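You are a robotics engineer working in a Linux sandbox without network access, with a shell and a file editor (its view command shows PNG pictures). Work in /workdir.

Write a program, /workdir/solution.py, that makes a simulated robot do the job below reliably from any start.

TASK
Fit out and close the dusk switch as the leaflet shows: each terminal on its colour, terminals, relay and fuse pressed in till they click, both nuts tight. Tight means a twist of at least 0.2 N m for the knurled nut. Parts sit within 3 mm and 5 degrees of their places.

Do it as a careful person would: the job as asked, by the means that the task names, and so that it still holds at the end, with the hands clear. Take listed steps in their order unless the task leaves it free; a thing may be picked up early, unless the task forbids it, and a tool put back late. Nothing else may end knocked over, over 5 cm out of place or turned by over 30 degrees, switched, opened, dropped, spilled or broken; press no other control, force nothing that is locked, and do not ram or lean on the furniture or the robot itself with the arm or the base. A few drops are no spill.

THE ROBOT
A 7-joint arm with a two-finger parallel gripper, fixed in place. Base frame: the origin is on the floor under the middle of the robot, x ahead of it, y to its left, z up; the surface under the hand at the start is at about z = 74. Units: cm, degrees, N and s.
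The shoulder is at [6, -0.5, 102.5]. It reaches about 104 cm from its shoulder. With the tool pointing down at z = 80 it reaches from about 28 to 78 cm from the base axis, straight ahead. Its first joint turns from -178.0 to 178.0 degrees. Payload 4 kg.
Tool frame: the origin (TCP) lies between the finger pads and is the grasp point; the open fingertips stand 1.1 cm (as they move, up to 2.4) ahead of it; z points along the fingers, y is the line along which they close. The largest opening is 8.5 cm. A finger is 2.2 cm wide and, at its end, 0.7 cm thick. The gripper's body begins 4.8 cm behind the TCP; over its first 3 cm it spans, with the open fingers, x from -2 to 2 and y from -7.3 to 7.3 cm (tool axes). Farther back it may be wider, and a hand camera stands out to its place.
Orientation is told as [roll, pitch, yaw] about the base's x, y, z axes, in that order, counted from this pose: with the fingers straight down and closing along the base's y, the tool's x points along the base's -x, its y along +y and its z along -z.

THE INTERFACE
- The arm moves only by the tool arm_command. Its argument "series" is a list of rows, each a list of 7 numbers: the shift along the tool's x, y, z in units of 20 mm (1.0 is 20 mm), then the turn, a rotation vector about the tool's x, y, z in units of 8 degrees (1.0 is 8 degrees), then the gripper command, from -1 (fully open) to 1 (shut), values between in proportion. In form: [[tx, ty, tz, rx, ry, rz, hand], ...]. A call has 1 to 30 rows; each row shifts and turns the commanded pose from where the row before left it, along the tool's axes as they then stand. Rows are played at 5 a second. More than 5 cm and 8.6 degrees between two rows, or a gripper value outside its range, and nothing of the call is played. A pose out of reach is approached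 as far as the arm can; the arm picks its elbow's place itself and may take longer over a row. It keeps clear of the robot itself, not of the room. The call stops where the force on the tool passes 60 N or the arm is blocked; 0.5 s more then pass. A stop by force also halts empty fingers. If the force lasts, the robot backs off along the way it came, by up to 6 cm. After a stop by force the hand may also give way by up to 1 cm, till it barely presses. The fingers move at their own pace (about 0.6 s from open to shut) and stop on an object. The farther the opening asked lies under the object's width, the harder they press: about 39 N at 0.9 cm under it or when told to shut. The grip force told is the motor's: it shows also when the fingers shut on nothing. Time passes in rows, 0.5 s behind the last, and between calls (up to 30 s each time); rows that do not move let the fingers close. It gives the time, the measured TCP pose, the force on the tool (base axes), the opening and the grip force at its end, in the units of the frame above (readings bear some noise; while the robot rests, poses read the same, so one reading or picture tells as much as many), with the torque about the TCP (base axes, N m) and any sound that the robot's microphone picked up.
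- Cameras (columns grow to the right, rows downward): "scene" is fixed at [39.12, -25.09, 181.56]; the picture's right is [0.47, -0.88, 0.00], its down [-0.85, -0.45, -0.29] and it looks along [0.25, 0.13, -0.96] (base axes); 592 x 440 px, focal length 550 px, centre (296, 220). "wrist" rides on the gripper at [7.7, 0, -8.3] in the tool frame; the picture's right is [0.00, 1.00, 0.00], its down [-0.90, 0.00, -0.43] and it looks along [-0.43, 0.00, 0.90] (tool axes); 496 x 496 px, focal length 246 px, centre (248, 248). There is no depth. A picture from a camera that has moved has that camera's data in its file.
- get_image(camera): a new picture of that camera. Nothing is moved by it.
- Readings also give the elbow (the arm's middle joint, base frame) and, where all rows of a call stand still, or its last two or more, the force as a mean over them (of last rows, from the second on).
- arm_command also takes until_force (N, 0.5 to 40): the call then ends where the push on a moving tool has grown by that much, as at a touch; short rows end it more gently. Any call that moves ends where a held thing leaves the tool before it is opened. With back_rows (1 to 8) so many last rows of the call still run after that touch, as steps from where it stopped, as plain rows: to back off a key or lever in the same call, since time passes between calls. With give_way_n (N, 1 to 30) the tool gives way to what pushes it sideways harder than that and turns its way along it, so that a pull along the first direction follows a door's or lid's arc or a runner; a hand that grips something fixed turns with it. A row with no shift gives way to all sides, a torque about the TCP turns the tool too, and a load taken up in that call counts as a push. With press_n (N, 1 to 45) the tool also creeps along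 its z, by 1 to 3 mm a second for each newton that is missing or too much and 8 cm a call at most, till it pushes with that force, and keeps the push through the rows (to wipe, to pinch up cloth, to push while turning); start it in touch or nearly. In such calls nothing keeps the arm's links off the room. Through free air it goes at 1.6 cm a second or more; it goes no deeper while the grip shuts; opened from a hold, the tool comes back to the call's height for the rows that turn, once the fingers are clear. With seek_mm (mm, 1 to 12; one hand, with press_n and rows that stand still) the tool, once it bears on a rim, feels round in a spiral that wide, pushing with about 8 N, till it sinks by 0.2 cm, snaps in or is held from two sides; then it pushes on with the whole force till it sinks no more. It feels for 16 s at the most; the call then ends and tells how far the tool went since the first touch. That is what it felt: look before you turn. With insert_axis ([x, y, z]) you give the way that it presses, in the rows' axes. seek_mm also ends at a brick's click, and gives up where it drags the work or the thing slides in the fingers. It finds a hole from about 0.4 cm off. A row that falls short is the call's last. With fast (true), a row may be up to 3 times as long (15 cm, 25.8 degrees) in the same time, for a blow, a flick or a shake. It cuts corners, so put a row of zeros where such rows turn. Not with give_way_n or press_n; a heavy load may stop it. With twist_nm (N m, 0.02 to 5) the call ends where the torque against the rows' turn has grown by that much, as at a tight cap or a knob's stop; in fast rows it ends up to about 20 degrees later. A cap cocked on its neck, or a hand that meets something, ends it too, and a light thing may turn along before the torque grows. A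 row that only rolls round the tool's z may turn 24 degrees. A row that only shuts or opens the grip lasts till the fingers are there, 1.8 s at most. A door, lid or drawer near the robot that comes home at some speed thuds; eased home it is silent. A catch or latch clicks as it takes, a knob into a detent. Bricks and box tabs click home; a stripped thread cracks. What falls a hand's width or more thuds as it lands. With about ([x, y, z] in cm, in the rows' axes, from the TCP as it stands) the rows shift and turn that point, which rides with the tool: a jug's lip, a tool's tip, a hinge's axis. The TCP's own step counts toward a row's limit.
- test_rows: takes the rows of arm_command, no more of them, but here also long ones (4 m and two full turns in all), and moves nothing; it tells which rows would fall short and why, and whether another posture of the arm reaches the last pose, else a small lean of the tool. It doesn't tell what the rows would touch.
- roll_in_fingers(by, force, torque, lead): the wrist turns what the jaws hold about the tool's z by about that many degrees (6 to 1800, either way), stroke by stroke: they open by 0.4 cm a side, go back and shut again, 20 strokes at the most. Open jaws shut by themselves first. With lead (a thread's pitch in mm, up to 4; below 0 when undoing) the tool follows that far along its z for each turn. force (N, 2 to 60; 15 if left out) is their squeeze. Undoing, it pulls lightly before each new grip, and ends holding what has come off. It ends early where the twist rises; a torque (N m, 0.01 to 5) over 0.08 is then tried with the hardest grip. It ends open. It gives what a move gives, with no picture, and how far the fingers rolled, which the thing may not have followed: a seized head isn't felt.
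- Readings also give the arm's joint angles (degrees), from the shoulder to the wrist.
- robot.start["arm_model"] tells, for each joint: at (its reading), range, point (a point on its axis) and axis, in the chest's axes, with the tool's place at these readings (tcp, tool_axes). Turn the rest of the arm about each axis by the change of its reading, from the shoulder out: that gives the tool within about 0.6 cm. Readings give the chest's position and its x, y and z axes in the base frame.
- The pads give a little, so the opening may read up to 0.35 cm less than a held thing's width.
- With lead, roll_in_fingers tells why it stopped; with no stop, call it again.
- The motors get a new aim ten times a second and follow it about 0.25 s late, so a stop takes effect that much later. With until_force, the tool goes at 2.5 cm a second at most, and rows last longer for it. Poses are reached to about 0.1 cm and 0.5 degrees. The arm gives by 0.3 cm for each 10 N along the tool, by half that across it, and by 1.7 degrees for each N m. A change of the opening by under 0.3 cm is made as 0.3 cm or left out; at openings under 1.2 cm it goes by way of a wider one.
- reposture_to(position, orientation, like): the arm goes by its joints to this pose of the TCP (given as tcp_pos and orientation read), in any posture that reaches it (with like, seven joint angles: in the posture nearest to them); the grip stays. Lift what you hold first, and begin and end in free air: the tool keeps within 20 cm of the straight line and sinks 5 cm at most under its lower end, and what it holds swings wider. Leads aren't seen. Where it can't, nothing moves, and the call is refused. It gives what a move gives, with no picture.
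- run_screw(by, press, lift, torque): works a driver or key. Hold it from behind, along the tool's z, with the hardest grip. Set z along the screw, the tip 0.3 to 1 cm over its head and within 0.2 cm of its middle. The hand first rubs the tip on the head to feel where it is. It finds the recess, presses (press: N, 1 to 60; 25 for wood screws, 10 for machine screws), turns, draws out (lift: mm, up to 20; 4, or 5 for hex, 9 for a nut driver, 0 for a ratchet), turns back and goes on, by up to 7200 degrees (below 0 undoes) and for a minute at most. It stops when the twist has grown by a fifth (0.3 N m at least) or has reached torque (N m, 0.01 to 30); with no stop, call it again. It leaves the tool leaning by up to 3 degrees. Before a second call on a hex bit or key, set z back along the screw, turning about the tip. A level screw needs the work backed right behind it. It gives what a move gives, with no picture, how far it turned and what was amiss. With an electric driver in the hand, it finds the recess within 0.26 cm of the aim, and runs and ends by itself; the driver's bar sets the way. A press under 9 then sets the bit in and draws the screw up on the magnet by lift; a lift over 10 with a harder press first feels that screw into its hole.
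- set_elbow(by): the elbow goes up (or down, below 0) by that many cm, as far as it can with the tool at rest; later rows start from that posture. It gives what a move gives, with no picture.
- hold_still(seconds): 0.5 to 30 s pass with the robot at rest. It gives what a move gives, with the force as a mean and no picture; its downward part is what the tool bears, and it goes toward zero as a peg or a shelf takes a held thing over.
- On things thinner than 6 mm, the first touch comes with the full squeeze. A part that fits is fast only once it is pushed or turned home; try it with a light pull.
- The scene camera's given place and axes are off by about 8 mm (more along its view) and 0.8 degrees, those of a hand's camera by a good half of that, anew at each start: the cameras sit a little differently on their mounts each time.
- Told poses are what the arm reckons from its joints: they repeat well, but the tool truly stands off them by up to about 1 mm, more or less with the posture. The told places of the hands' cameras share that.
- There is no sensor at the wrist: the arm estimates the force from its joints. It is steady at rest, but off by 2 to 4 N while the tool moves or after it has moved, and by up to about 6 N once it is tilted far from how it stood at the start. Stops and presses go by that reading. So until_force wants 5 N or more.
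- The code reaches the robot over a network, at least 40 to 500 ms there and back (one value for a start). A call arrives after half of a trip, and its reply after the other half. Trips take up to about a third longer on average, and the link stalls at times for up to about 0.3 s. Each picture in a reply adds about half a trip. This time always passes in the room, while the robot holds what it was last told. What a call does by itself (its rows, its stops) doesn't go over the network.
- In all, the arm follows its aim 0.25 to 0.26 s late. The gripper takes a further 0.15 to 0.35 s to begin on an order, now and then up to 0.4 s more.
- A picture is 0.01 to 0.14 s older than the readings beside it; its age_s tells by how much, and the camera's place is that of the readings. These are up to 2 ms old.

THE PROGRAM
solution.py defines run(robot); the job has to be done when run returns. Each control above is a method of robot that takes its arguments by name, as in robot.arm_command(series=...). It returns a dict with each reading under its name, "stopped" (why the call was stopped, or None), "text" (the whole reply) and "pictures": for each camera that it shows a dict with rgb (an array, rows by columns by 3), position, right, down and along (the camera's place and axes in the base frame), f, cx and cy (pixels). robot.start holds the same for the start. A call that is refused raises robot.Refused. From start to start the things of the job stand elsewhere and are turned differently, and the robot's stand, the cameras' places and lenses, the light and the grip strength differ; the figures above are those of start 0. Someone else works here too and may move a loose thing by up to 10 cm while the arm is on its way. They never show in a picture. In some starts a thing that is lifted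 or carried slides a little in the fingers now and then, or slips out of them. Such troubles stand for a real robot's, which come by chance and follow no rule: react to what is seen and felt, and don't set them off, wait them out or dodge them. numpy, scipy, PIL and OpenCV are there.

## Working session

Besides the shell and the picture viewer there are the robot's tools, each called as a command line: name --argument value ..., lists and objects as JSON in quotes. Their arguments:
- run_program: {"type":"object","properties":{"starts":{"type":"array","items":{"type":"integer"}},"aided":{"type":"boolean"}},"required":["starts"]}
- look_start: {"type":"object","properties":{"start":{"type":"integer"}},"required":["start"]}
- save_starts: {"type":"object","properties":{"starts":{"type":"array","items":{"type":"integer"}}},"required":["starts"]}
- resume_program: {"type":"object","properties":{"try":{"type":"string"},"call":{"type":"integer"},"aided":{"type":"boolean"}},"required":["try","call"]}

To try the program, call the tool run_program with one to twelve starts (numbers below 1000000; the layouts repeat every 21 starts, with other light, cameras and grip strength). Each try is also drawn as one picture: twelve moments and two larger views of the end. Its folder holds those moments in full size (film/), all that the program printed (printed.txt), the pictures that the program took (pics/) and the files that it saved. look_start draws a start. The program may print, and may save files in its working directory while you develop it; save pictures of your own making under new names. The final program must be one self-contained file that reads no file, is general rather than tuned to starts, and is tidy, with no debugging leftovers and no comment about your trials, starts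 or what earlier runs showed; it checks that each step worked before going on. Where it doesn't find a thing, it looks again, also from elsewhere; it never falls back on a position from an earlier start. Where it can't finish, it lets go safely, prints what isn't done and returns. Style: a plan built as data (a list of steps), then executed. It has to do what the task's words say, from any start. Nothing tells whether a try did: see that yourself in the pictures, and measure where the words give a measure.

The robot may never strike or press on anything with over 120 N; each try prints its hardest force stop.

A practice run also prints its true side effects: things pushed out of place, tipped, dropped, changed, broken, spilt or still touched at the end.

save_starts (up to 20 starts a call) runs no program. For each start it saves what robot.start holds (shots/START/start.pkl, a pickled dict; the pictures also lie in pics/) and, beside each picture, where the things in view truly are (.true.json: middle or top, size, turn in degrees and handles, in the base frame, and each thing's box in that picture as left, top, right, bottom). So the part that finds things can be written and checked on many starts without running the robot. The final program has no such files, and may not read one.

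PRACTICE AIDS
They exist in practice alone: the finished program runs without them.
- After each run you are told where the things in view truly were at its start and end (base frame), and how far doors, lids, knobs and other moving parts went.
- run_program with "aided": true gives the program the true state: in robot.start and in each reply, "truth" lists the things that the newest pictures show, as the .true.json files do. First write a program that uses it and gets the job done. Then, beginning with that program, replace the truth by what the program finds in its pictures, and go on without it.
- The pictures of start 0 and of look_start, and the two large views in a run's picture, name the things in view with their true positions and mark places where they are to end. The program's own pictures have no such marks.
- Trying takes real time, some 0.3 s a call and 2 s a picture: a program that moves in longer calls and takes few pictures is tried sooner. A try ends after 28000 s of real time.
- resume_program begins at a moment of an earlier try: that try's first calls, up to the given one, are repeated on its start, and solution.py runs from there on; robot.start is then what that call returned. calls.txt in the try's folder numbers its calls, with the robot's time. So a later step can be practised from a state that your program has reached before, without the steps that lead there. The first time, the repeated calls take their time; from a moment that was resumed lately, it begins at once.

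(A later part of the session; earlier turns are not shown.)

```bash
cd /workdir; cat src/d_arm.py
```

```text
# ----------------------------------------------------------------------------- the arm
DOWN = turn(Y, 180)
CAMERA_IN_TOOL = shift(7.69, 0, -8.29) @ turn(Y, -25.47) @ turn(Z, 90)
WIDE_OPEN = 8.5
OUTWARD_GIVE = 0.009
ROCKING = np.array([0, 0, 0, -0.15, 0, 0.15, 0.15, 0, -0.15, 0])


class Trouble(Exception):
    """A step didn't work out; it may be tried again."""


class NoWay(Trouble):
    """The arm has no free way to a pose; nothing was moved."""


def spin(axes, angles):
    """Rotation matrices about one axis by many angles (radians)."""
    return Rotation.from_rotvec(np.multiply.outer(angles, axes)).as_matrix()


class Kinematics:
    """The arm's joints, from the model that the robot tells."""

    def __init__(self, start, world):
        self.world = world
        model = start['arm_model']
        chest = pose(np.array(start['chest axes']).T, start['chest position'])
        self.zero = np.array(model['at'])
        self.limits = np.array(model['range'])
        self.limits[0] = -112, 112
        self.points = apply(chest, model['point'])
        self.axes = np.array([unit(chest[:3, :3] @ axis) for axis in model['axis']])
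        self.tool = chest @ pose(Rotation.from_matrix(np.array(model['tool_axes']).T).as_matrix(), model['tcp'])
        self.shoulder = np.r_[self.points[0, :2], self.points[1, 2]]
        self.upper, self.fore, self.hand = 42.08, 31.43, 30.95

    def forward(self, q):
        """Tool poses, joint points and joint axes for rows of joint angles."""
        T = np.tile(np.eye(4), (len(q), 1, 1))
        points, axes = [], []
        for point, axis, angles in zip(self.points, self.axes, np.radians(q - self.zero).T):
            points.append(T[:, :3, :3] @ point + T[:, :3, 3])
            axes.append(T[:, :3, :3] @ axis)
            step = np.tile(np.eye(4), (len(q), 1, 1))
            step[:, :3, :3] = spin(axis, angles)
            step[:, :3, 3] = point - step[:, :3, :3] @ point
            T = T @ step
        return T @ self.tool, np.stack(points, 1), np.stack(axes, 1)

    def postures(self, T):
        """Elbow-up postures for a tool pose, one for each swing of the elbow, and how awkward each is."""
        swing = np.radians(np.arange(-60, 61, 10))
        span = T[:3, 3] - self.hand * T[:3, 2] - self.shoulder
        far = np.linalg.norm(span)
        bend = (far ** 2 - self.upper ** 2 - self.fore ** 2) / (2 * self.upper * self.fore)
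        if not -0.75 < bend < np.cos(np.radians(16)):
            return np.zeros((len(swing), 7)), np.full(len(swing), np.inf)
        ahead = span / far
        up = unit(Z - ahead[2] * ahead)
        along = (self.upper ** 2 - self.fore ** 2 + far ** 2) / (2 * far)
        elbow = ahead * along + np.sqrt(self.upper ** 2 - along ** 2) * (
            np.outer(np.cos(swing), up) + np.outer(np.sin(swing), np.cross(ahead, up)))
        R, q = np.tile(np.eye(3), (len(swing), 1, 1)), []
        for sense, link in ((1, elbow), (-1, span - elbow), (-1, T[:3, 2])):
            d = np.einsum('nji,nj->ni', R, np.broadcast_to(link, elbow.shape))
            about, off = np.arctan2(d[:, 1], d[:, 0]), np.arctan2(np.hypot(d[:, 0], d[:, 1]), d[:, 2])
            R = R @ spin(Z, about) @ spin(Y, off)
            q += [sense * about, off]
        d = R.transpose(0, 2, 1) @ T[:3, 0]
        q = np.degrees(np.stack(q + [-np.arctan2(-d[:, 1], -d[:, 0])], 1))
        room = np.minimum(q - self.limits[:, 0], self.limits[:, 1] - q).min(1)
        cost = swing ** 2 + np.exp((12 - room) / 6) + np.exp((18 - q[:, 5]) / 6) + np.exp((bend - 0.95) / 0.04)
        cost += 0.5 * np.radians(q[:, 2]) ** 2 + 0.2 * np.radians(q[:, 4]) ** 2
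        elbow += self.shoulder
        off_walls = np.minimum(self.world.off_walls(elbow), self.world.off_walls(self.shoulder + span))
        return q, np.where((room > 7) & (elbow[:, 2] > TABLE + 25) & (off_walls > 9), cost, np.inf)

    def effort(self, *poses):
        """How awkward it is to pass these poses in one posture; infinite where that can't be done."""
        return self.passage(poses)[1].min()

    def passage(self, poses):
        q, cost = self.postures(poses[0])
        for T in poses[1:]:
            other, other_cost = self.postures(T)
            cost = np.where(np.abs(other - q).max(1) < 75, np.maximum(cost, other_cost), np.inf)
        return q, cost

    def exact(self, q, T):
        """The joint angles near q that put the tool at T."""
        for _ in range(5):
            (now,), (points,), (axes,) = self.forward(q[None])
            error = np.r_[(T[:3, 3] - now[:3, 3]) / 30, Rotation.from_matrix(T[:3, :3] @ now[:3, :3].T).as_rotvec()]
            J = np.r_[np.cross(axes, now[:3, 3] - points).T / 30, axes.T]
            q = q + np.degrees(J.T @ np.linalg.solve(J @ J.T + 1e-4 * np.eye(6), error))
        return q


class World:
    """Where the things stand, as far as they have been seen."""

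    def __init__(self):
        self.things = {}
        self.middle = None

    def put(self, name, shape, T, views=()):
        self.things[name] = Thing(name, shape, T, tuple(views))

    def others(self, *names):
        return [thing for name, thing in self.things.items() if name not in names]

    def off_walls(self, points):
        """How far points are from what may stand behind and beside the table, in whose middle the case is."""
        if self.middle is None:
            return np.full(points.shape[:-1], np.inf)
        off = points - self.middle
        return np.minimum(36 - off[..., 0], 65 - np.abs(off[..., 1]))

    def at_work(self, points):
        """Which points are on the part of the table where things of the job can be."""
        off = points - self.middle
        return (np.abs(off[..., 0] + 6) < 32) & (np.abs(off[..., 1]) < 50) & (np.linalg.norm(points[..., :2], axis=-1) < 98)

    def over_case(self, point):
        return bool((np.abs(apply(inv(self.things['case'].pose), point))[:2] < (8, 7)).all())

    def ground(self, point):
        """The height of the table or board under a point."""
        boards = [thing for thing in self.others() if thing.name.endswith('board')]
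        return TABLE + BOARD_TOP * any((np.abs(apply(inv(b.pose), point)) < b.shape.high)[:2].all() for b in boards)

    def clearance(self, shape, T, ignore=(), enough=3.0):
        """The least distance of a shape from the table, the walls and the things, counted up to enough."""
        things, back = self.others(*ignore), inv(T)
        corners = apply(T, shape.corners)
        least = min(enough, corners[:, 2].min() - TABLE, self.off_walls(corners).min())
        middles = np.reshape([apply(back @ thing.pose, thing.shape.middle) for thing in things], (-1, 3))
        for thing, away in zip(things, shape.distance(middles)):
            if least >= 0 and away - thing.shape.radius < least:
                between = back @ thing.pose
                least = thing.shape.nearest(apply(inv(between), shape.probes), least)
                least = shape.nearest(apply(between, thing.shape.corners), least)
        return least


class Arm:
    """Moves the tool and keeps the newest readings."""

    def __init__(self, robot, world):
        self.robot, self.world = robot, world
        self.kinematics = Kinematics(robot.start, world)
        self.camera = Camera()
        self.reading = robot.start
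        self.asked = WIDE_OPEN
        self.load = None
        self.heard = ''
        self.bumps = 0

    @property
    def tool(self):
        R = Rotation.from_euler('xyz', self.reading['orientation'], degrees=True).as_matrix()
        return pose(R, self.reading['tcp_pos']) @ DOWN

    @property
    def opening(self):
        return self.reading['gripper_width']

    @property
    def clicked(self):
        """Whether something has snapped home, and not come out again, since the sounds were last forgotten."""
        return self.heard.rfind('snap') > self.heard.rfind('pop')

    @property
    def joints(self):
        return np.array(self.reading['joint angles'])

    def call(self, control, **arguments):
        try:
            self.reading = getattr(self.robot, control)(**arguments)
        except self.robot.Refused as refusal:
            raise NoWay(f'{control} was refused: {refusal}') from refusal
        self.heard += str(self.reading.get('heard', ''))
        self.bumps += 'passed its limit' in str(self.reading['stopped'])
        return self.reading

    def play(self, rows, **options):
        """Plays rows of six numbers (cm and degrees in the tool's axes) with the present grip."""
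        grip = float(np.clip(1 - 2 * self.asked / WIDE_OPEN, -1, 1))
        series = [[float(v) for v in np.asarray(row) / (2, 2, 2, 8, 8, 8)] + [grip] for row in rows]
        return self.call('arm_command', series=series, **options)

    def rest(self, rows=2, **options):
        return self.play(np.zeros((rows, 6)), **options)

    def grip(self, opening):
        self.asked = float(np.clip(opening, 0, WIDE_OPEN))
        return self.rest(4)

    def line(self, T, step=2.5, **options):
        """Goes straight to a pose by steps of at most that many cm; tells whether it went without a stop."""
        now = self.tool
        distance, angle = gap(now, T)
        count = int(np.clip(np.ceil(max(distance / step, angle / 5)), 1, 30))
        twist = Rotation.from_matrix(now[:3, :3].T @ T[:3, :3]).as_rotvec() / count
        stride = now[:3, :3].T @ (T[:3, 3] - now[:3, 3]) / count
        rows = [np.r_[Rotation.from_rotvec(-k * twist).apply(stride), np.degrees(twist)] for k in range(count)]
        return not self.play(rows, **options)['stopped']

    def settle(self, T, tolerance=0.06, step=2.5):
        """Goes straight to a pose in free air and corrects what the joints' friction leaves over."""
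        for _ in range(4):
            if not self.line(T, step):
                raise Trouble(f"the arm stopped on its way: {self.reading['stopped']}")
            distance, angle = gap(self.tool, T)
            if distance < tolerance and angle < 0.5:
                break
        if distance > 0.3 or angle > 1.5:
            raise Trouble('the arm fell short of a pose')

    def rise(self, height):
        self.line(shift(height * Z) @ self.tool, 1.0)

    def push(self, forces, is_home):
        """Presses along the tool with one force after another till the thing is home; tells whether it is.

        Under load the arm gives outward, which tips the thing and jams it. So each stage steers back over the
        point of the first touch, and the later ones rock about it.
        """
        touch, outward = self.tool[:3, 3], unit(self.tool[:3, 3] * (1, 1, 0)) @ self.tool[:3, :2]
        rows, steered, borne = np.zeros((len(ROCKING), 6)), np.zeros(6), 0
        for force in forces:
            if not is_home():
                rows[:, :2] = np.outer(ROCKING * (borne > 0), outward)
                rows[0, :2] += apply(inv(self.tool), touch)[:2] - OUTWARD_GIVE * (force - borne) * outward
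                self.play(rows, press_n=force)
                steered, borne = steered + rows.sum(0), force
        if borne:
            self.play(np.outer([1 / 3, 1 / 3, 1 / 3, 0, 0], -steered), press_n=2)
        return is_home()

    def clearance(self, T, opening=None, ignore=(), enough=3.0):
        """The room around the hand, and around what it holds, at a tool pose."""
        hand = hand_shape(round(self.opening if opening is None else opening, 1))
        room = self.world.clearance(hand, T, ignore, enough)
        if self.load:
            room = self.world.clearance(self.load.shape, T @ self.load.pose, ignore, room)
        return room

    def sweep_is_clear(self, q0, q1):
        """Whether the even turn of all joints from one posture to another passes through free air."""
        count = int(np.abs(q1 - q0).max() / 6) + 4
        tools = self.kinematics.forward(np.linspace(q0, q1, count))[0]
        path = tools[:, :3, 3]
        if np.linalg.norm(path - np.linspace(path[0], path[-1], count), axis=1).max() > 16:
            return False
        if path[:, 2].min() < min(path[0, 2], path[-1, 2]) - 4:
            return False
        room = min(2.5, 0.8 * self.clearance(tools[0]), 0.8 * self.clearance(tools[-1]))
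        return room > 0.4 and all(self.clearance(T, enough=room) >= room for T in tools[1:-1])

    def routes(self, q):
        """Chains of postures from the present one to q, the shortest first."""
        ends = []
        for posture in (self.joints, q):
            T = self.kinematics.forward(posture[None])[0][0]
            raised = [shift(0, 0, up) @ shift(-inward * unit(T[:3, 3] * (1, 1, 0))) @ T
                      for up, inward in ((7, 2), (14, 8))]
            ends.append([[]] + [[self.kinematics.exact(posture, R)] for R in raised if self.kinematics.effort(R) < np.inf])
        homes = [np.array([np.clip((self.joints[0] + q[0]) / 2, -30, 30), 15, 0, 88, 0, 77, roll])
                 for roll in ((self.joints[6] + q[6]) / 2, 0)]
        for middle in ([], homes[:1], homes[1:]):
            for first, last in itertools.product(*ends):
                yield first + middle + last + [q]

    def travel(self, T, *onward):
        """Goes through free air to T, in a posture that also suits the poses that are to follow."""
        postures, costs = self.kinematics.passage((T, *onward))
        costs = costs + np.abs(postures - self.joints).max(1) / 400
        for k in np.argsort(costs)[:min(3, np.isfinite(costs).sum())]:
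            for route in self.routes(self.kinematics.exact(postures[k], T)):
                if all(self.sweep_is_clear(a, b) for a, b in zip([self.joints] + route, route)):
                    with contextlib.suppress(NoWay):
                        for q in route:
                            self.reposture(q)
                        return
        raise NoWay('there is no free way for the arm')

    def go_home(self):
        """Goes to a posture high over the front of the table."""
        q = np.array([np.clip(heading(self.tool[:3, 3]), -30, 30), 15, 0, 88, 0, 77, self.joints[6]])
        self.reposture(q)

    def reposture(self, q):
        """Turns the joints to a posture; a long way that the robot refuses is gone in halves."""
        T = self.kinematics.forward(q[None])[0][0]
        angles = Rotation.from_matrix((T @ DOWN)[:3, :3]).as_euler('xyz', degrees=True)
        try:
            self.call('reposture_to', position=T[:3, 3].tolist(), orientation=angles.tolist(), like=q.tolist())
        except NoWay:
            if np.abs(q - self.joints).max() < 60:
                raise
            self.reposture((q + self.joints) / 2)
            self.reposture(q)
        if self.reading['stopped'] or gap(self.tool, T)[0] > 1.5:
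            raise Trouble(f"the arm didn't arrive: {self.reading['stopped']}")

    def picture(self):
        self.rest(1)
        picture = self.robot.get_image(camera='wrist')['pictures']['wrist']
        return View(picture, self.camera, self.tool, self.opening)

    def view_poses(self, point, bearing, slant, distance, rolls):
        """Tool poses from which the camera sees a point, slanted from the vertical towards a bearing."""
        towards = apply(turn(Z, bearing) @ turn(Y, slant), Z)
        eye = shift(point + distance * towards) @ turn(apply(turn(Z, bearing), Y), slant)
        aims = ((4, 0), (20, 0), (16, 22), (16, -22)) if distance < 30 else ((20, 0),)
        for roll, (pitch, side) in itertools.product(rolls, aims):
            yield eye @ turn(Z, roll) @ DOWN @ turn(Z, 90) @ turn(X, -pitch) @ turn(Y, side) @ inv(CAMERA_IN_TOOL)

    def look(self, point, bearing, slant, distance, rolls=range(0, 360, 20)):
        """A picture of a point from about that side, or None where the arm can't get there."""
        for slant, distance in ((slant, distance), (slant, distance + 3), (0.6 * slant, distance + 5)):
            options = []
            for T in self.view_poses(np.asarray(point, float), bearing, slant, distance, rolls):
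                cost = self.kinematics.effort(T) + gap(self.tool, T)[1] / 60 + (lean(T @ DOWN) / 30) ** 2
                options += [(cost, T)] if cost < np.inf else []
            for _, T in sorted(options, key=lambda option: option[0])[:25]:
                if self.clearance(T) > 2:
                    with contextlib.suppress(NoWay):
                        self.travel(T)
                        return self.picture()
        return None
```

```bash
cd /workdir; cat src/f_scout.py src/g_plan.py
```

```text
# ----------------------------------------------------------------------------- looking around
LEVEL_ROLLS = (-20, 0, 20, 160, 180, 200)
CLOSE_SIDES = ((180, 30), (65, 30), (295, 30), (0, 30), (125, 45), (235, 45), (180, 5))
CASE_SIDES = ((180, 30, 300), (90, 22, 40), (0, 10, 130), (270, 22, 220))
BOARDS = {'electrics board': ELECTRICS_BOARD, 'closing board': CLOSING_BOARD}


class Scout:
    """Finds the things of the job with the hand camera and keeps the world up to date."""

    def __init__(self, arm):
        self.arm, self.world = arm, arm.world
        self.fitted = {}
        self.bays = {}

    def pictures(self, *looks):
        views = [view for view in (self.arm.look(*look) for look in looks) if view]
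        if not views:
            raise Trouble('the arm has no free way to a view')
        return views

    def missing(self):
        return [part for part in PARTS.values() if part.name not in self.world.things]

    def mark_fitted(self, part, seat):
        self.fitted[part.name] = seat
        self.world.put(part.name, part.kind.shape, self.world.things['case'].pose @ seat)

    def assembly(self):
        """The shape of the case with what has been fitted to it."""
        shapes = [(CASE, np.zeros(3)), *((PARTS[name].kind.shape, seat[:3, 3]) for name, seat in self.fitted.items())]
        return Shape(np.concatenate([shape.solids + np.r_[place, 0, 0, 0, 0] for shape, place in shapes]),
                     [shape.edges + place for shape, place in shapes], spacing=CASE.spacing)

    def still_there(self, name, views):
        """Whether a large thing stands where it was; it is struck from the world if not."""
        thing = self.world.things.get(name)
        if thing:
            support, T = best_fit(thing.shape, [thing.pose], views, blockers=self.world.others(name))
            if support > 0.35 and np.less(gap(T, thing.pose), (0.8, 3)).all():
                return True
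            del self.world.things[name]
        return False

    def find_case(self):
        """Finds the leaflet and the case from afar, then measures the case from close by."""
        for y in (-12, 10, -34):
            views = self.pictures(((66, y, TABLE), 180, 28, 46, LEVEL_ROLLS), ((78, y, TABLE), 180, 42, 46, LEVEL_ROLLS))
            if not self.bays:
                self.arm.camera.balance(views[:1], GRID_POINTS[20:130:3, ::3].reshape(-1, 3) + TABLE * Z)
            support, T = find_leaflet(views)
            if support > 0.4:
                self.world.put('leaflet', LEAFLET, T)
            pale = top_view(views[:1], 'pale', TABLE + 1.5, self.world.others(*PARTS, *BOARDS))
            guesses = [flat_pose(x, y, TABLE, yaw + quarter) for x, y, yaw in find_rectangles(pale, (17, 13.6))
                       for quarter in (0, 90, 180, 270)]
            support, T = best_fit(self.assembly(), guesses, views[:1])
            if support > 0.35 and self.measure_case(T):
                return
        raise Trouble("the case wasn't found")

    def view_case(self):
        """Pictures of the case from four sides; they are kept with it, to tell later what has fallen into it."""
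        case = self.world.things['case']
        case.views = self.pictures(*((case.pose[:3, 3] + 2 * Z, bearing, slant, 22, (roll - 20, roll, roll + 20))
                                     for bearing, slant, roll in CASE_SIDES))
        return case.views

    def measure_case(self, T):
        """Fits the case and the camera's seat to pictures from four sides, and reads the bays' colours."""
        self.world.put('case', CASE, T)
        self.world.middle = T[:3, 3]
        views = self.view_case()
        seat, shape = self.arm.camera.seat, self.assembly()
        T = fit_edges(shape, T, views, (3, 3, 0.05, 0, 0, 0.5), (14, 12, 10, 8, 6, 4, 3, 2, 2, 1.5), calibrate=not self.bays)
        if len(views) < 3 or edge_support(shape, T, views) < 0.45:
            self.arm.camera.seat = seat
            del self.world.things['case']
            return False
        self.world.put('case', CASE, T, views)
        for name, seat in self.fitted.items():
            self.mark_fitted(PARTS[name], seat)
        if not self.bays:
            bare_table = T[:3, 3] + np.array(list(itertools.product((-16, -14, -12, 12, 14, 16), range(-7, 8), [0])))
            self.arm.camera.balance(views, bare_table, self.world.others())
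            self.bays = max((dict(zip(order, BAYS_X)) for order in itertools.permutations(('yellow', 'black', 'red'))),
                            key=lambda bays: sum(self.mark_support(colour, x, views) for colour, x in bays.items()))
        return True

    def mark_support(self, colour, x, views):
        """How much of a colour the floor shows on both sides of a bay."""
        case = self.world.things['case']
        points = apply(case.pose, [(x + dx, y, FLOOR + 0.05) for dx in (-0.3, 0, 0.3) for y in (-2.5, -2.2, 2.2, 2.5)])
        return sum(sample(view.tint(colour), view.pixels(points)[None])[0] @ in_sight(view, points, [case]) for view in views)

    def find_lid(self, views):
        pale = top_view(views, 'pale', TABLE + 3.4, self.world.others(*PARTS, *BOARDS))
        for x, y, yaw in find_rectangles(pale, (14, 9)):
            support, T = best_fit(LID, [flat_pose(x, y, TABLE + z, yaw) for z in (0, BOARD_TOP)], views, (3, 3, 0.5, 0.02, 0.02, 0.5))
            if support > 0.4:
                self.world.put('lid', LID, T)
                if self.inspect(PARTS['lid']):
                    return

    def find_boards(self, views):
        places = find_rectangles(top_view(views, 'board', TABLE + BOARD_TOP, self.world.others(*PARTS, *BOARDS)), (22, 28), 4)
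        for name, shape in BOARDS.items():
            if name not in self.world.things:
                taken = [self.world.things[other].pose[:2, 3] for other in BOARDS if other in self.world.things]
                guesses = [flat_pose(x, y, TABLE, yaw + half) for x, y, yaw in places for half in (0, 180)
                           if all(np.linalg.norm(other - (x, y)) > 20 for other in taken)]
                support, T = best_fit(shape, guesses, views, blockers=self.world.others())
                if support > 0.45:
                    self.world.put(name, shape, T)

    def close_ups(self, spot, distance=17):
        """Pictures of a spot from one side after another."""
        for bearing, slant in CLOSE_SIDES:
            view = self.arm.look(spot, heading(spot) + bearing, slant, distance)
            if view and in_sight(view, spot[None] + 1.2 * unit(view.eye - spot), self.world.others(*PARTS))[0]:
                yield view

    def inspect(self, part):
        """Measures a part anew from close by; it is struck from the world if it isn't near its last place."""
        guess, kind, views = self.world.things[part.name].pose, part.kind, []
        middle = apply(guess, kind.body[:3])
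        for view in self.close_ups(middle, 14 + 2 * kind.body[3:6].max()):
            views.append(view)
            if len(views) >= 2:
                found = refit(kind, part.colour, guess, views, self.world, [part.name])
                merit, T = prefer_level(kind, part.colour, found, views, self.world, [part.name])
                if merit > (0.72 if self.world.over_case(middle) else 0.85) and kind.same(T, guess, 1, 15):
                    self.world.put(part.name, kind.shape, T, views)
                    return True
            if len(views) >= 3:
                break
        del self.world.things[part.name]
        return part.name != 'lid' and self.identify(part.colour, middle, views) and part.name in self.world.things

    def identify(self, colour, spot, views=()):
        """Looks which missing part of that colour lies at a spot, and puts it into the world."""
        wanted = {part.kind: part for part in reversed(self.missing()) if part.colour == colour}
        views, more = list(views), self.close_ups(spot)
        merit = 0
        while view := next(more, None):
            views.append(view)
            if len(views) >= 3:
                (merit, T, lead), kind = max(((locate(kind, colour, spot, views, self.world), kind) for kind in wanted),
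                                             key=lambda found: found[0][0])
                if merit < 0.6 or (merit > 0.85 and lead > 0.06) or len(views) >= 6:
                    break
        if merit < 0.78 or any(np.linalg.norm(thing.pose[:3, 3] - T[:3, 3]) < 1 for thing in self.world.others()):
            return False
        self.world.put(wanted[kind].name, kind.shape, T, views)
        return True

    def seems_gone(self, part, views):
        """Whether the pictures that show a small part's place show nothing of its colour there."""
        points = apply(self.world.things[part.name].pose, part.kind.skin[0] * 0.7)
        shown = [sample(view.tint(part.colour), view.pixels(points)[None]).mean() for view in views
                 if in_sight(view, points[::20], self.world.others(part.name)).all()]
        return bool(shown) and max(shown) < -0.4

    def search_rounds(self):
        """Looks at the table: on both sides of the case first, then from other sides and farther off."""
        centre = self.world.things['case'].pose[:3, 3]
        yield [(centre + (2, y, 0), bearing, 14, 36, rolls) for y in (25, -25)
               for bearing, rolls in ((200, (80, 90, 100)), (160, (260, 270, 280)))]
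        yield [(centre + (x, y, 0), bearing, 25, 30) for x, y, bearing in ((2, 25, 130), (-16, 0, 90), (2, -25, 230))]
        yield [(centre + (x, y, 0), 180 + 2 * y, 20, 30) for x in (-15, 12) for y in (40, 14, -14, -40)]

    def clues(self, views, levels, blockers):
        """Colours of missing parts with spots where they show, for as long as such parts are missing."""
        for colour in dict.fromkeys(part.colour for part in self.missing() if part.name != 'lid'):
            for spot in find_blobs(views, colour, self.world, levels, blockers)[:6]:
                known = [thing.pose[:3, 3] for thing in self.world.others() if thing.name in PARTS.keys() - self.fitted]
                if any(part.colour == colour for part in self.missing()) and all(np.linalg.norm(p - spot) > 1.6 for p in known):
                    yield colour, spot

    def search_case(self):
        """Looks for missing parts in and on the case, by what has changed there since its last pictures."""
        case, views = self.world.things['case'], []
        for earlier in case.views:
            self.arm.travel(earlier.tool)
            views.append(self.arm.picture())
            views[-1].discount(earlier, case.pose[:3, 3] + 2.5 * Z)
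        levels = (0.8, 1.6, 7.4) if 'lid' in self.fitted else np.arange(0.8, 5.7, 0.8)
        for colour, spot in self.clues(views, levels, ()):
            if np.linalg.norm(spot - case.pose[:3, 3]) < 14:
                self.identify(colour, spot, views)

    def survey(self):
        """Makes sure that the world knows where everything is."""
        if 'case' not in self.world.things:
            self.find_case()
        for looks in self.search_rounds():
            views = self.pictures(*looks)
            if not self.still_there('case', views):
                self.find_case()
            if 'lid' not in self.fitted and not self.still_there('lid', views):
                self.find_lid(views)
            if not all([self.still_there(name, views) for name in BOARDS]):
                self.find_boards(views)
            for part in PARTS.values():
                if part.name in self.world.things.keys() - {'lid', *self.fitted} and self.seems_gone(part, views):
                    self.inspect(part)
            tall = [thing for thing in self.world.others() if thing.name in ('case', 'lid', 'leaflet')]
            for colour, spot in self.clues(views, (0.9, 1.7, 2.5), tall):
                self.identify(colour, spot)
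            if self.missing():
                self.search_case()
            if not self.missing() and BOARDS.keys() <= self.world.things.keys():
                return
# ----------------------------------------------------------------------------- choosing grasps
# Play on each side of the open fingers and room around the hand, the most generous first.
MARGINS = ((0.6, 0.4), (0.45, 0.25), (0.3, 0.12), (0.2, 0.08))
STEEPEST = 66
EASY = 2.5


@dataclass
class Move:
    """Takes a part by a grasp (the tool's pose in its frame) to a goal, with the openings before and after.

    A final move ends in the part's seat. A pinch holds the part anyhow, and only serves to fetch it.
    """
    grasp: np.ndarray
    width: float
    opening: float
    release: float
    goal: np.ndarray
    final: bool = False
    pinch: bool = False


def way_up(tool):
    """The steepest way up that stays between the fingers."""
    return unit(Z - tool[2, 1] * tool[:3, 1])


def hover_over(tool):
    """The pose from which the hand comes to a grasp, with the part in the camera's sight."""
    return shift(3 * way_up(tool)) @ tool @ shift(0, 0, -2.5)


def pinches(kind, T):
    """Tool poses that close on a part from any side, with their widths; the squarest and deepest first."""
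    middle, found = apply(T, kind.body[:3]), []
    points = apply(T, kind.shape.probes) - middle
    for yaw, roll, pitch in itertools.product(range(0, 360, 10), (0, -5, 5, -10, 10, -16, 16, -24, 24), (0, -20, 20, -40, 40)):
        aim = turn(Z, yaw) @ DOWN @ turn(X, roll) @ turn(Y, pitch)
        across, along = (points[np.abs(points @ aim[:3, 0]) < 1.3] @ aim[:3, 1:3]).T
        width, askew = np.ptp(across), np.arccos(min(1, np.abs(aim[:3, 1] @ T[:3, :3]).max()))
        first_touch = max(along[across < across.min() + 0.3].min(), along[across > across.max() - 0.3].min())
        for overlap in (1.2, 0.8, 0.55, 0.3) if width < WIDE_OPEN - 1.2 else ():
            reach = shift(0, across.min() + width / 2, first_touch + overlap - fingertip(width))
            found.append((3 * askew - 0.6 * overlap + abs(pitch) / 100, shift(middle) @ aim @ reach, width))
    return [pinch[1:] for pinch in sorted(found, key=itemgetter(0))]


class Planner:
    """Finds the next move that brings a part nearer to its seat: to it, onto its feet, or to a better place."""

    def __init__(self, arm):
        self.kinematics, self.world = arm.kinematics, arm.world
        self.failed_grips, self.used_spots = [], []
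        self.known_fits, self.spots = {}, []

    def next_move(self, part, seats):
        T = self.world.things[part.name].pose
        self.prepare(part, T)
        stands = self.stands(part)
        at_seat = next((margin for margin in MARGINS
                        if any(self.transfer(part, seat, [seat], margin, margin, final=True) for seat in seats[:2])), None)
        if not at_seat:
            raise Trouble(f"the hand has no room at the {part.name}'s place")
        for margin in MARGINS[:-1]:
            def seating(start):
                return self.transfer(part, start, seats, margin, at_seat, final=True)

            def standing(start):
                return self.transfer(part, start, stands, margin, margin, seating)

            moves = itertools.chain((way(T) for way in (seating, standing)),
                                    (self.transfer(part, T, beds, margin, margin, standing) for beds in self.beds(part, T)))
            if move := next(filter(None, moves), None):
                return move
        return self.fetch(part, T)

    def regrip(self, part, seats):
        """A move that takes hold of a part which already sticks in its seat."""
        T = self.world.things[part.name].pose
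        self.prepare(part, T)
        self.failed_grips.clear()
        seat = min(seats, key=lambda seat: gap(T, seat)[1])
        for margin in MARGINS:
            if move := self.transfer(part, T, [seat], margin, margin, final=True):
                return move
        raise Trouble(f"the hand has no room at the {part.name}'s place")

    def prepare(self, part, T):
        """Forgets what was worked out for an earlier state of the table, and chooses free spots near the part."""
        places = np.array([(x, self.world.middle[1] + y, TABLE) for x in range(33, 60, 3) for y in range(-39, 40, 3)])
        clear = np.min([thing.shape.distance(apply(inv(thing.pose), places + Z)) for thing in self.world.others(part.name)], 0)
        merit = (np.minimum(clear - part.kind.shape.high[:2].max(), 8) - 0.03 * np.linalg.norm(places - T[:3, 3], axis=1)
                 - 0.2 * np.abs(np.linalg.norm(places[:, :2], axis=1) - 48)
                 - 2 * sum(np.linalg.norm(places - spot, axis=1) < 6 for spot in self.used_spots[:-1]))
        self.known_fits, self.spots = {}, []
        for spot in places[np.argsort(-merit)]:
            if len(self.spots) < 4 and all(np.linalg.norm(spot - other) > 9 for other in self.spots):
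                self.spots.append(spot)

    def effort(self, tool):
        return self.kinematics.effort(shift(3 * Z) @ hover_over(tool), tool)

    def put_down(self, part, goals, grasp, width):
        """The goal at which the hand can most easily let go of a part held by that grasp, or None."""
        ranked = sorted((self.effort(goal @ grasp) + (lean(goal @ grasp @ DOWN) / 45) ** 2 + k / 100, k) for k, goal in enumerate(goals))
        return next((goals[k] for cost, k in ranked if cost < 2 * EASY and self.hand_fits(part, goals[k] @ grasp, width, MARGINS[2])), None)

    def fetch(self, part, T):
        """A move that pinches a part which can't be grasped squarely, and puts it down at a free spot as it lies."""
        goals = self.rests(part, pose(T[:3, :3]), range(0, 360, 30))
        for (tool, width), margin in ((pinch, margin) for margin in MARGINS[1::2] for pinch in pinches(part.kind, T)):
            if self.can_grip(part, tool, width, margin):
                goal = self.put_down(part, goals, inv(T) @ tool, width)
                if goal is not None:
                    return Move(inv(T) @ tool, width, width + 2 * margin[0], width + 0.6, goal, pinch=True)
        raise Trouble(f'there is no way to grip the {part.name}')

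    def aside(self, part, T, grasp, width):
        """A move that puts a held part down on the table, on whichever side suits the hand."""
        self.prepare(part, T)
        goals = [] if part.kind is FUSE_KIND else self.stands(part)
        goals += [*itertools.chain(*self.beds(part, T)), *self.rests(part, pose(T[:3, :3]), range(0, 360, 45))]
        goal = self.put_down(part, goals, grasp, width)
        if goal is None:
            raise Trouble(f'there is no place to put the {part.name} down')
        return Move(grasp, width, width + 0.6, width + 0.6, goal, pinch=True)

    def rests(self, part, stance, yaws):
        """Poses in which the part rests on the free spots, turned by yaws from the robot's line of sight."""
        height = -apply(stance, part.kind.shape.corners)[:, 2].min()
        poses = [shift(spot + height * Z) @ turn(Z, heading(spot) + yaw) @ stance for spot in self.spots for yaw in yaws]
        return [T for T in poses if self.world.clearance(part.kind.shape, shift(Z) @ T, [part.name]) > 0.9]

    def stands(self, part):
        """Poses in which the part stands upright; the fuse does so only in the board's slot."""
        if part.kind is FUSE_KIND:
            board = self.world.things.get('electrics board')
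            return [board.pose @ FUSE_POCKET @ twin for twin in part.kind.twins] if board else []
        return self.rests(part, np.eye(4), range(0, 360, 30))

    def beds(self, part, T):
        """For each side that the part can lie on, its present one first: poses with its top to the left or right."""
        for side in sorted(part.kind.sides, key=lambda side: -T[2, :3] @ side):
            top = unit(Z - side[2] * side)
            yield self.rests(part, pose(np.array([top, np.cross(side, top), side])), (100, -100, 125, -125, 75, -75))

    def candidates(self, part, start, goal, final):
        """Indices of the grasps that keep the hand over the table at both poses, the most promising first."""
        grasps = part.kind.grasps
        cost = -grasps.firmness
        for T, steepest in ((start, STEEPEST), (goal, 1 if final else STEEPEST)):
            rows = T[2] @ grasps.tools
            leans = np.degrees(np.arccos(np.clip(-rows[:, 2], -1, 1)))
            floor = max(apply(T, part.kind.shape.corners)[:, 2].min(), TABLE)
            allowed = leans < steepest
            for width in np.unique(grasps.widths):
                these = allowed & (grasps.widths == width)
                allowed[these] = (rows[these, :3] @ hand_shape(round(width, 1)).corners.T).min(1) + rows[these, 3] > floor + 0.13
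            cost = np.where(allowed, cost + 0.25 * (leans / 60) ** 2, np.inf)
        return np.argsort(cost)[:np.isfinite(cost).sum()]

    def hand_fits(self, part, tool, width, margin):
        """Whether the hand, shut on the part and open, has room at a pose and on its way there."""
        key = (tool.tobytes(), margin)
        if key not in self.known_fits:
            play, room = margin
            raised, hover = shift(room * way_up(tool)) @ tool, hover_over(tool)
            places = [(raised, room), (tool, 0.08)] + [(shift(k * (hover - raised)[:3, 3]) @ raised, room) for k in (0.3, 0.6, 1)]
            self.known_fits[key] = all(self.world.clearance(hand_shape(round(opening, 1)), T, [part.name], least) >= least
                                       for T, least in places for opening in (width + 2 * play, width))
        return self.known_fits[key]

    def can_grip(self, part, tool, width, margin):
        return (not any(np.less(gap(tool, failed), (1, 12)).all() for failed in self.failed_grips)
                and self.effort(tool) < EASY and self.hand_fits(part, tool, width, margin))

    def transfer(self, part, start, goals, margin, goal_margin, onward=None, final=False):
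        """The best move from a pose to one of some goals that all have the same side up, or None."""
        grasps = part.kind.grasps
        efforts, prospects = {}, {}

        def effort(k, tool):
            key = (k, *np.round(tool[:3, :3], 2).ravel())
            if key not in efforts:
                efforts[key] = self.effort(tool)
            return efforts[key]

        def has_prospects(k):
            if k not in prospects:
                prospects[k] = onward is None or onward(goals[k]) is not None
            return prospects[k]

        for index in self.candidates(part, start, goals[0], final)[:2500] if goals else ():
            grasp, width = grasps.tools[index], grasps.widths[index]
            if effort(None, start @ grasp) > EASY or not self.can_grip(part, start @ grasp, width, margin):
                continue
            ranked = sorted((effort(k, goal @ grasp) + gap(start, goal)[1] / 500 + k / 100, k) for k, goal in enumerate(goals))
            for k in (k for cost, k in ranked if cost < EASY + 0.5 and prospects.get(k, True)):
                if self.hand_fits(part, goals[k] @ grasp, width, goal_margin) and has_prospects(k):
                    return Move(grasp, width, width + 2 * margin[0], width + 2 * goal_margin[0], goals[k], final)
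        return None
```

```bash
cd /workdir; cat src/h_job.py src/i_run.py
```

```text
# ----------------------------------------------------------------------------- handling the parts
# What may have become of a held part: the handicap of each guess, how far the part has slid down between the pads,
# its freedom in the tool's axes (or about the way down, if it has slid) and how far its edges are looked for.
HELD_FITS = ((0, 0, (0.08, 0.03, 0.02, 0.01, 0.04, 0.02), (2, 1.5, 1.5)),
             (0.09, 0.35, (0.015, 0.03, 0.15, 0.01, 0.03, 0.02), (5, 4, 3, 2, 1.5)),
             (0.12, 0.7, (0.015, 0.03, 0.15, 0.01, 0.03, 0.02), (5, 4, 3, 2, 1.5)),
             (0.14, 0, (0.3, 0.03, 0.02, 0.01, 0.08, 0.02), (5, 4, 3, 2, 1.5)),
             (0.3, 0, (0.5, 0.03, 0.5, 0.01, 0.3, 0.02), (12, 9, 7, 5, 4, 3, 2, 1.5)))


class Hand:
    """Picks parts up, carries them under the camera's eye and puts them down."""

    def __init__(self, arm, planner):
        self.arm, self.world, self.planner = arm, arm.world, planner

    def grasp(self, part, move):
        """Takes the part by the planned grasp, after a last look from right over it."""
        arm, thing = self.arm, self.world.things[part.name]
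        tool = thing.pose @ move.grasp
        self.planner.failed_grips.append(tool)
        arm.travel(shift(3 * Z) @ hover_over(tool), tool)
        arm.grip(move.opening)
        arm.settle(hover_over(tool), 0.2)
        view, others = arm.picture(), self.world.others(part.name)
        if (skin_support(part.kind, thing.pose, [view], part.colour, others) < -0.3
                and edge_support(thing.shape, thing.pose, [view], others) < 0.35):
            raise Trouble(f"the {part.name} isn't where it was")
        freedom = LEVEL if is_level(thing.pose) else FREE
        thing.pose = fit_edges(part.kind.shape, thing.pose, [*thing.views[-3:], view], freedom, (2, 1.5), others)
        tool = thing.pose @ move.grasp
        if not arm.line(shift(0.4 * way_up(tool)) @ tool, until_force=14):
            raise Trouble(f'the hand met something on its way to the {part.name}')
        arm.settle(tool)
        arm.grip(0 if move.pinch else move.width - 1)
        self.check_hold(part, move)
        held = inv(arm.tool) @ thing.pose
        if not move.pinch:
            held[1, 3] = inv(move.grasp)[1, 3]
        arm.load = Thing(part.name, part.kind.shape, held)
        del self.world.things[part.name]

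    def lift(self, part, move):
        arm, tool = self.arm, self.arm.tool
        if part.kind is FUSE_KIND and lean(tool @ arm.load.pose) < 60 and self.world.ground(tool[:3, 3]) > TABLE:
            self.work_loose(part, move)
        arm.line(shift(6 * way_up(tool)) @ tool, 1.2)
        self.check_hold(part, move)
        self.planner.failed_grips.clear()
        if not move.pinch:
            self.sight(part, move)

    def work_loose(self, part, move):
        """Lifts the fuse a little and rocks it for as long as the board, whose walls its blades can pinch, hangs on it."""
        arm, board = self.arm, self.world.things['electrics board']
        gripped, foot = arm.tool, arm.tool @ arm.load.pose @ shift(0, 0, part.kind.shape.low[2] + 0.5)
        lifted = shift(1.6 * Z)
        arm.line(lifted @ gripped, 0.4)
        for _ in range(5):
            support, T = best_fit(board.shape, [board.pose], [arm.picture()], blockers=self.world.others(board.name))
            if support > 0.45:
                board.pose = T
                return
            for angle in (12, -12, 12, -12, 0):
                arm.line(lifted @ foot @ turn(X, angle) @ inv(foot) @ gripped)
        arm.line(gripped, 0.4, until_force=8)
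        self.let_go(part, move)
        raise Trouble(f'the {part.name} is stuck to the board')

    def check_hold(self, part, move):
        least = self.arm.asked + 0.4 if move.pinch else move.width - 0.45
        if not least < self.arm.opening < move.width + 0.25:
            raise Trouble(f"the {part.name} isn't held as it should be")

    def sight(self, part, move, host=None):
        """Measures how the part sits in the hand and, in the same picture, where the host of its goal stands."""
        arm, shape = self.arm, part.kind.shape
        view, tool = arm.picture(), arm.tool
        up = way_up(tool)
        upright = np.c_[np.cross(tool[:3, 1], up), tool[:3, 1], up]
        fits = [fit_edges(shape, shift(-slide * up) @ tool @ arm.load.pose, [view], freedom, reaches,
                          axes=upright if slide else tool[:3, :3]) for _, slide, freedom, reaches in HELD_FITS]
        traced = np.array([edges_traced(shape, T, view) for T in fits])
        T = fits[np.argmax(traced / max(traced.max(), 1) - [guess[0] for guess in HELD_FITS])]
        arm.load.pose = inv(tool) @ T
        if host:
            host = self.world.things[host]
            blockers = [Thing(part.name, shape, T), *self.world.others(host.name)]
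            T = fit_edges(host.shape, host.pose, [view], (0.3, 0.3, 0.03, 0, 0, 0.02), (4, 3, 2, 1.5), blockers)
            if edge_support(host.shape, T, [view], blockers) < 0.4:
                raise Trouble(f"the {host.name} isn't where it was")
            move.goal, host.pose = T @ inv(host.pose) @ move.goal, T

    def carry(self, move, height):
        tool = move.goal @ inv(self.arm.load.pose)
        self.arm.travel(shift((height + 5.5) * Z) @ tool, tool)

    def align(self, part, move, host, height):
        """Brings the part to that height over its goal, which goes with its host; gives the tool's pose at the goal."""
        arm = self.arm
        for rise in (1, 0, 0, 0):
            self.check_hold(part, move)
            arm.settle(shift((height + rise) * Z) @ move.goal @ inv(arm.load.pose), 0.1 if rise else 0.03, 1.2)
            self.sight(part, move, host)
            off = gap(arm.tool @ arm.load.pose, shift((height + rise) * Z) @ move.goal)
            if np.less(off, (0.06, 1) if host else (0.3, 3)).all() and not (rise and host):
                break
        tool = move.goal @ inv(arm.load.pose)
        arm.settle(shift(height * Z) @ tool, 0.03, 1.2)
        return tool

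    def height_over(self, goal):
        """How far the held part is above its goal."""
        return (self.arm.tool @ self.arm.load.pose - goal)[2, 3]

    def insert(self, part, move, host):
        """Carries the part to its goal on the host and lets it enter there, feeling for the opening if need be."""
        arm, entry = self.arm, part.kind.entry

        def has_entered():
            return arm.clicked or self.height_over(move.goal) < entry - 0.35

        self.carry(move, entry + 0.4)
        self.sight(part, move, host)
        for _ in range(3):
            arm.heard = ''
            arm.line(self.align(part, move, host, entry + 0.4), 0.15, until_force=8)
            if not has_entered():
                arm.rest(2, press_n=12, seek_mm=3, insert_axis=(-Z @ arm.tool[:3, :3]).tolist())
            if move.final and self.height_over(move.goal) < entry - 0.15:
                arm.push((14, 20), has_entered)
            self.check_hold(part, move)
            if has_entered():
                return
            arm.rise(1.5)
        raise Trouble(f"the {part.name} doesn't enter its place")

    def let_go(self, part, move):
        arm = self.arm
        self.world.put(part.name, part.kind.shape, arm.tool @ arm.load.pose)
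        arm.grip(move.release)
        arm.load = None
        arm.line(hover_over(arm.tool), 1.0)

    def set_down(self, part, move):
        """Puts the part down on the table, or the fuse into the board's slot."""
        arm = self.arm
        self.planner.used_spots.append(move.goal[:3, 3])
        if move.pinch:
            self.carry(move, 0)
            tool = move.goal @ inv(arm.load.pose)
            arm.settle(shift(1.5 * Z) @ tool, 0.2)
            arm.line(shift(-0.1 * Z) @ tool, 0.15, until_force=7)
        elif part.kind is FUSE_KIND and lean(move.goal) < 1:
            self.insert(part, move, 'electrics board')
        else:
            self.carry(move, 0.8)
            arm.line(shift(-0.1 * Z) @ self.align(part, move, None, 0.8), 0.15, until_force=7)
        self.let_go(part, move)

    def press(self, part, seat, forces, is_home):
        """Presses on the top of a part that stands in its seat, with the shut fingers."""
        arm = self.arm
        top = seat @ shift(0, 0, part.kind.shape.high[2] + 0.4)
        tools = [top @ turn(Z, yaw) @ DOWN @ shift(0, 0, -fingertip(0)) for yaw in range(0, 360, 90)]
        tool = min(tools, key=lambda T: arm.kinematics.effort(T) - 10 * arm.clearance(T, 0, [part.name], 0.6))
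        arm.travel(shift(6 * Z) @ tool, tool)
        arm.grip(0)
        arm.settle(shift(Z) @ tool)
        arm.line(shift(-0.8 * Z) @ tool, 0.2, until_force=8)
        arm.push(forces, is_home)
        arm.rise(6)
        arm.grip(4)

    def recover(self):
        """After a trouble: frees the hand, putting down what it still holds, and rises clear of everything."""
        arm = self.arm
        if arm.load and arm.opening < arm.asked + 0.4:
            arm.load = None
        if not arm.load and arm.clearance(arm.tool) < 0.5:
            arm.grip(max(arm.opening, arm.asked) + 0.6)
        arm.rise(max(0, TABLE + 14 - arm.tool[2, 3]))
        if arm.load:
            part = PARTS[arm.load.name]
            self.set_down(part, self.planner.aside(part, arm.tool @ arm.load.pose, inv(arm.load.pose), arm.opening))
        arm.grip(4)
        if arm.clearance(arm.tool) < 0.6:
            arm.rise(10)
            arm.go_home()
# ----------------------------------------------------------------------------- the plan and its execution
ATTEMPTS = 8
MOST_BUMPS = 3
THREAD_PITCH = 1.0
TIGHT = 0.35


@dataclass
class Step:
    """Brings a part to its seat, a pose in the case's frame, and makes it fast there by a method of Job."""
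    part: Part
    seat: np.ndarray
    fasten: object


class Job:
    """Carries out the steps, each of which checks its own result."""

    def __init__(self, robot):
        self.world = World()
        self.arm = Arm(robot, self.world)
        self.scout = Scout(self.arm)
        self.planner = Planner(self.arm)
        self.hand = Hand(self.arm, self.planner)

    def place_of(self, step):
        return self.world.things['case'].pose @ step.seat

    def has_entered(self, step):
        """Whether the part, as last seen, sticks in its seat, be it only part of the way."""
        T = self.world.things[step.part.name].pose
        height = np.clip((T - self.place_of(step))[2, 3], 0, step.part.kind.entry - 0.2)
        return step.part.kind.same(T, shift(height * Z) @ self.place_of(step), 0.35, 14)

    def bring(self, step):
        """Regrasps the part till it can be brought to its seat, and lets it enter there; gives that last move."""
        part = step.part
        for _ in range(8):
            if part.name not in self.world.things or not self.scout.inspect(part):
                raise Trouble(f"the {part.name} isn't where it was")
            seats = [self.place_of(step) @ twin for twin in part.kind.twins]
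            if self.has_entered(step):
                move = self.planner.regrip(part, seats)
                self.hand.grasp(part, move)
                return move
            move = self.planner.next_move(part, seats)
            self.hand.grasp(part, move)
            self.hand.lift(part, move)
            if move.final:
                self.hand.insert(part, move, 'case')
                return move
            self.hand.set_down(part, move)
        raise Trouble(f"the {part.name} can't be turned upright")

    def click_in(self, step, move):
        arm = self.arm
        arm.push((14, 20, 25, 30), lambda: arm.clicked)
        self.hand.let_go(step.part, move)
        if not arm.clicked:
            self.hand.press(step.part, move.goal, (16, 26, 34, 40, 45, 45, 45), lambda: arm.clicked)
        if not arm.clicked:
            raise Trouble(f"the {step.part.name} didn't click")

    def slide_in(self, step, move):
        self.arm.push((10, 16, 24), lambda: self.hand.height_over(move.goal) < 0.12)
        self.hand.let_go(step.part, move)
        self.check_seat(step)

    def screw_on(self, step, move):
        """Runs the nut down till the torque is reached twice in a row."""
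        arm, stops = self.arm, 0
        for _ in range(8):
            if stops < 2:
                arm.call('roll_in_fingers', by=1800, force=15, torque=TIGHT, lead=THREAD_PITCH)
                stops = stops + 1 if 'rose to the torque' in str(arm.reading['stopped']) else 0
        self.hand.let_go(step.part, move)
        self.check_seat(step)
        if stops < 2:
            raise Trouble(f"the {step.part.name} didn't get tight")

    def check_seat(self, step):
        part = step.part
        if not self.scout.inspect(part) or not part.kind.same(self.world.things[part.name].pose, self.place_of(step), 0.25, 8):
            raise Trouble(f"the {part.name} isn't in its place")

    def do(self, step):
        step.fasten(self, step, self.bring(step))
        self.scout.mark_fitted(step.part, step.seat)
        self.planner.used_spots.clear()
        self.arm.heard = ''

    def persist(self, action):
        """Tries an action till it works, with a new look round after each trouble; tells whether it worked."""
        for attempt in range(ATTEMPTS):
            try:
                if attempt:
                    self.hand.recover()
                    self.scout.survey()
                action()
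                return True
            except Trouble as trouble:
                print(f'Trouble: {trouble}')
                if self.arm.bumps > MOST_BUMPS:
                    break
        return False

    def withdraw(self):
        for action in (self.hand.recover, self.arm.go_home):
            with contextlib.suppress(Trouble):
                action()


def make_plan(bays):
    """The leaflet's steps; the middle terminal goes first, as the fingers wouldn't fit between the other two."""
    terminals = sorted(bays.items(), key=lambda bay: abs(bay[1] - BAYS_X[1]))
    return [
        *(Step(PARTS[f'{colour} terminal'], shift(x, 0, 3.1), Job.click_in) for colour, x in terminals),
        Step(PARTS['relay'], shift(*RELAY_XY, 4.18), Job.click_in),
        Step(PARTS['fuse'], shift(*FUSE_XY, 3.88), Job.click_in),
        Step(PARTS['first grommet'], shift(NOTCH_X, 0, 2.95), Job.slide_in),
        Step(PARTS['second grommet'], shift(-NOTCH_X, 0, 2.95), Job.slide_in),
        Step(PARTS['lid'], shift(0, 0, WALL_TOP), Job.slide_in),
        Step(PARTS['first nut'], shift(0, STUD_Y, 7.75), Job.screw_on),
        Step(PARTS['second nut'], shift(0, -STUD_Y, 7.75), Job.screw_on),
    ]


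def run(robot):
    job = Job(robot)
    job.arm.go_home()
    if job.persist(job.scout.survey):
        for step in make_plan(job.scout.bays):
            if not (job.persist(functools.partial(job.do, step)) and job.persist(job.scout.view_case)):
                break
    job.withdraw()
    undone = [name for name in PARTS if name not in job.scout.fitted]
    print('Not fitted: ' + ', '.join(undone) if undone else 'The dusk switch is fitted out and closed.')
```

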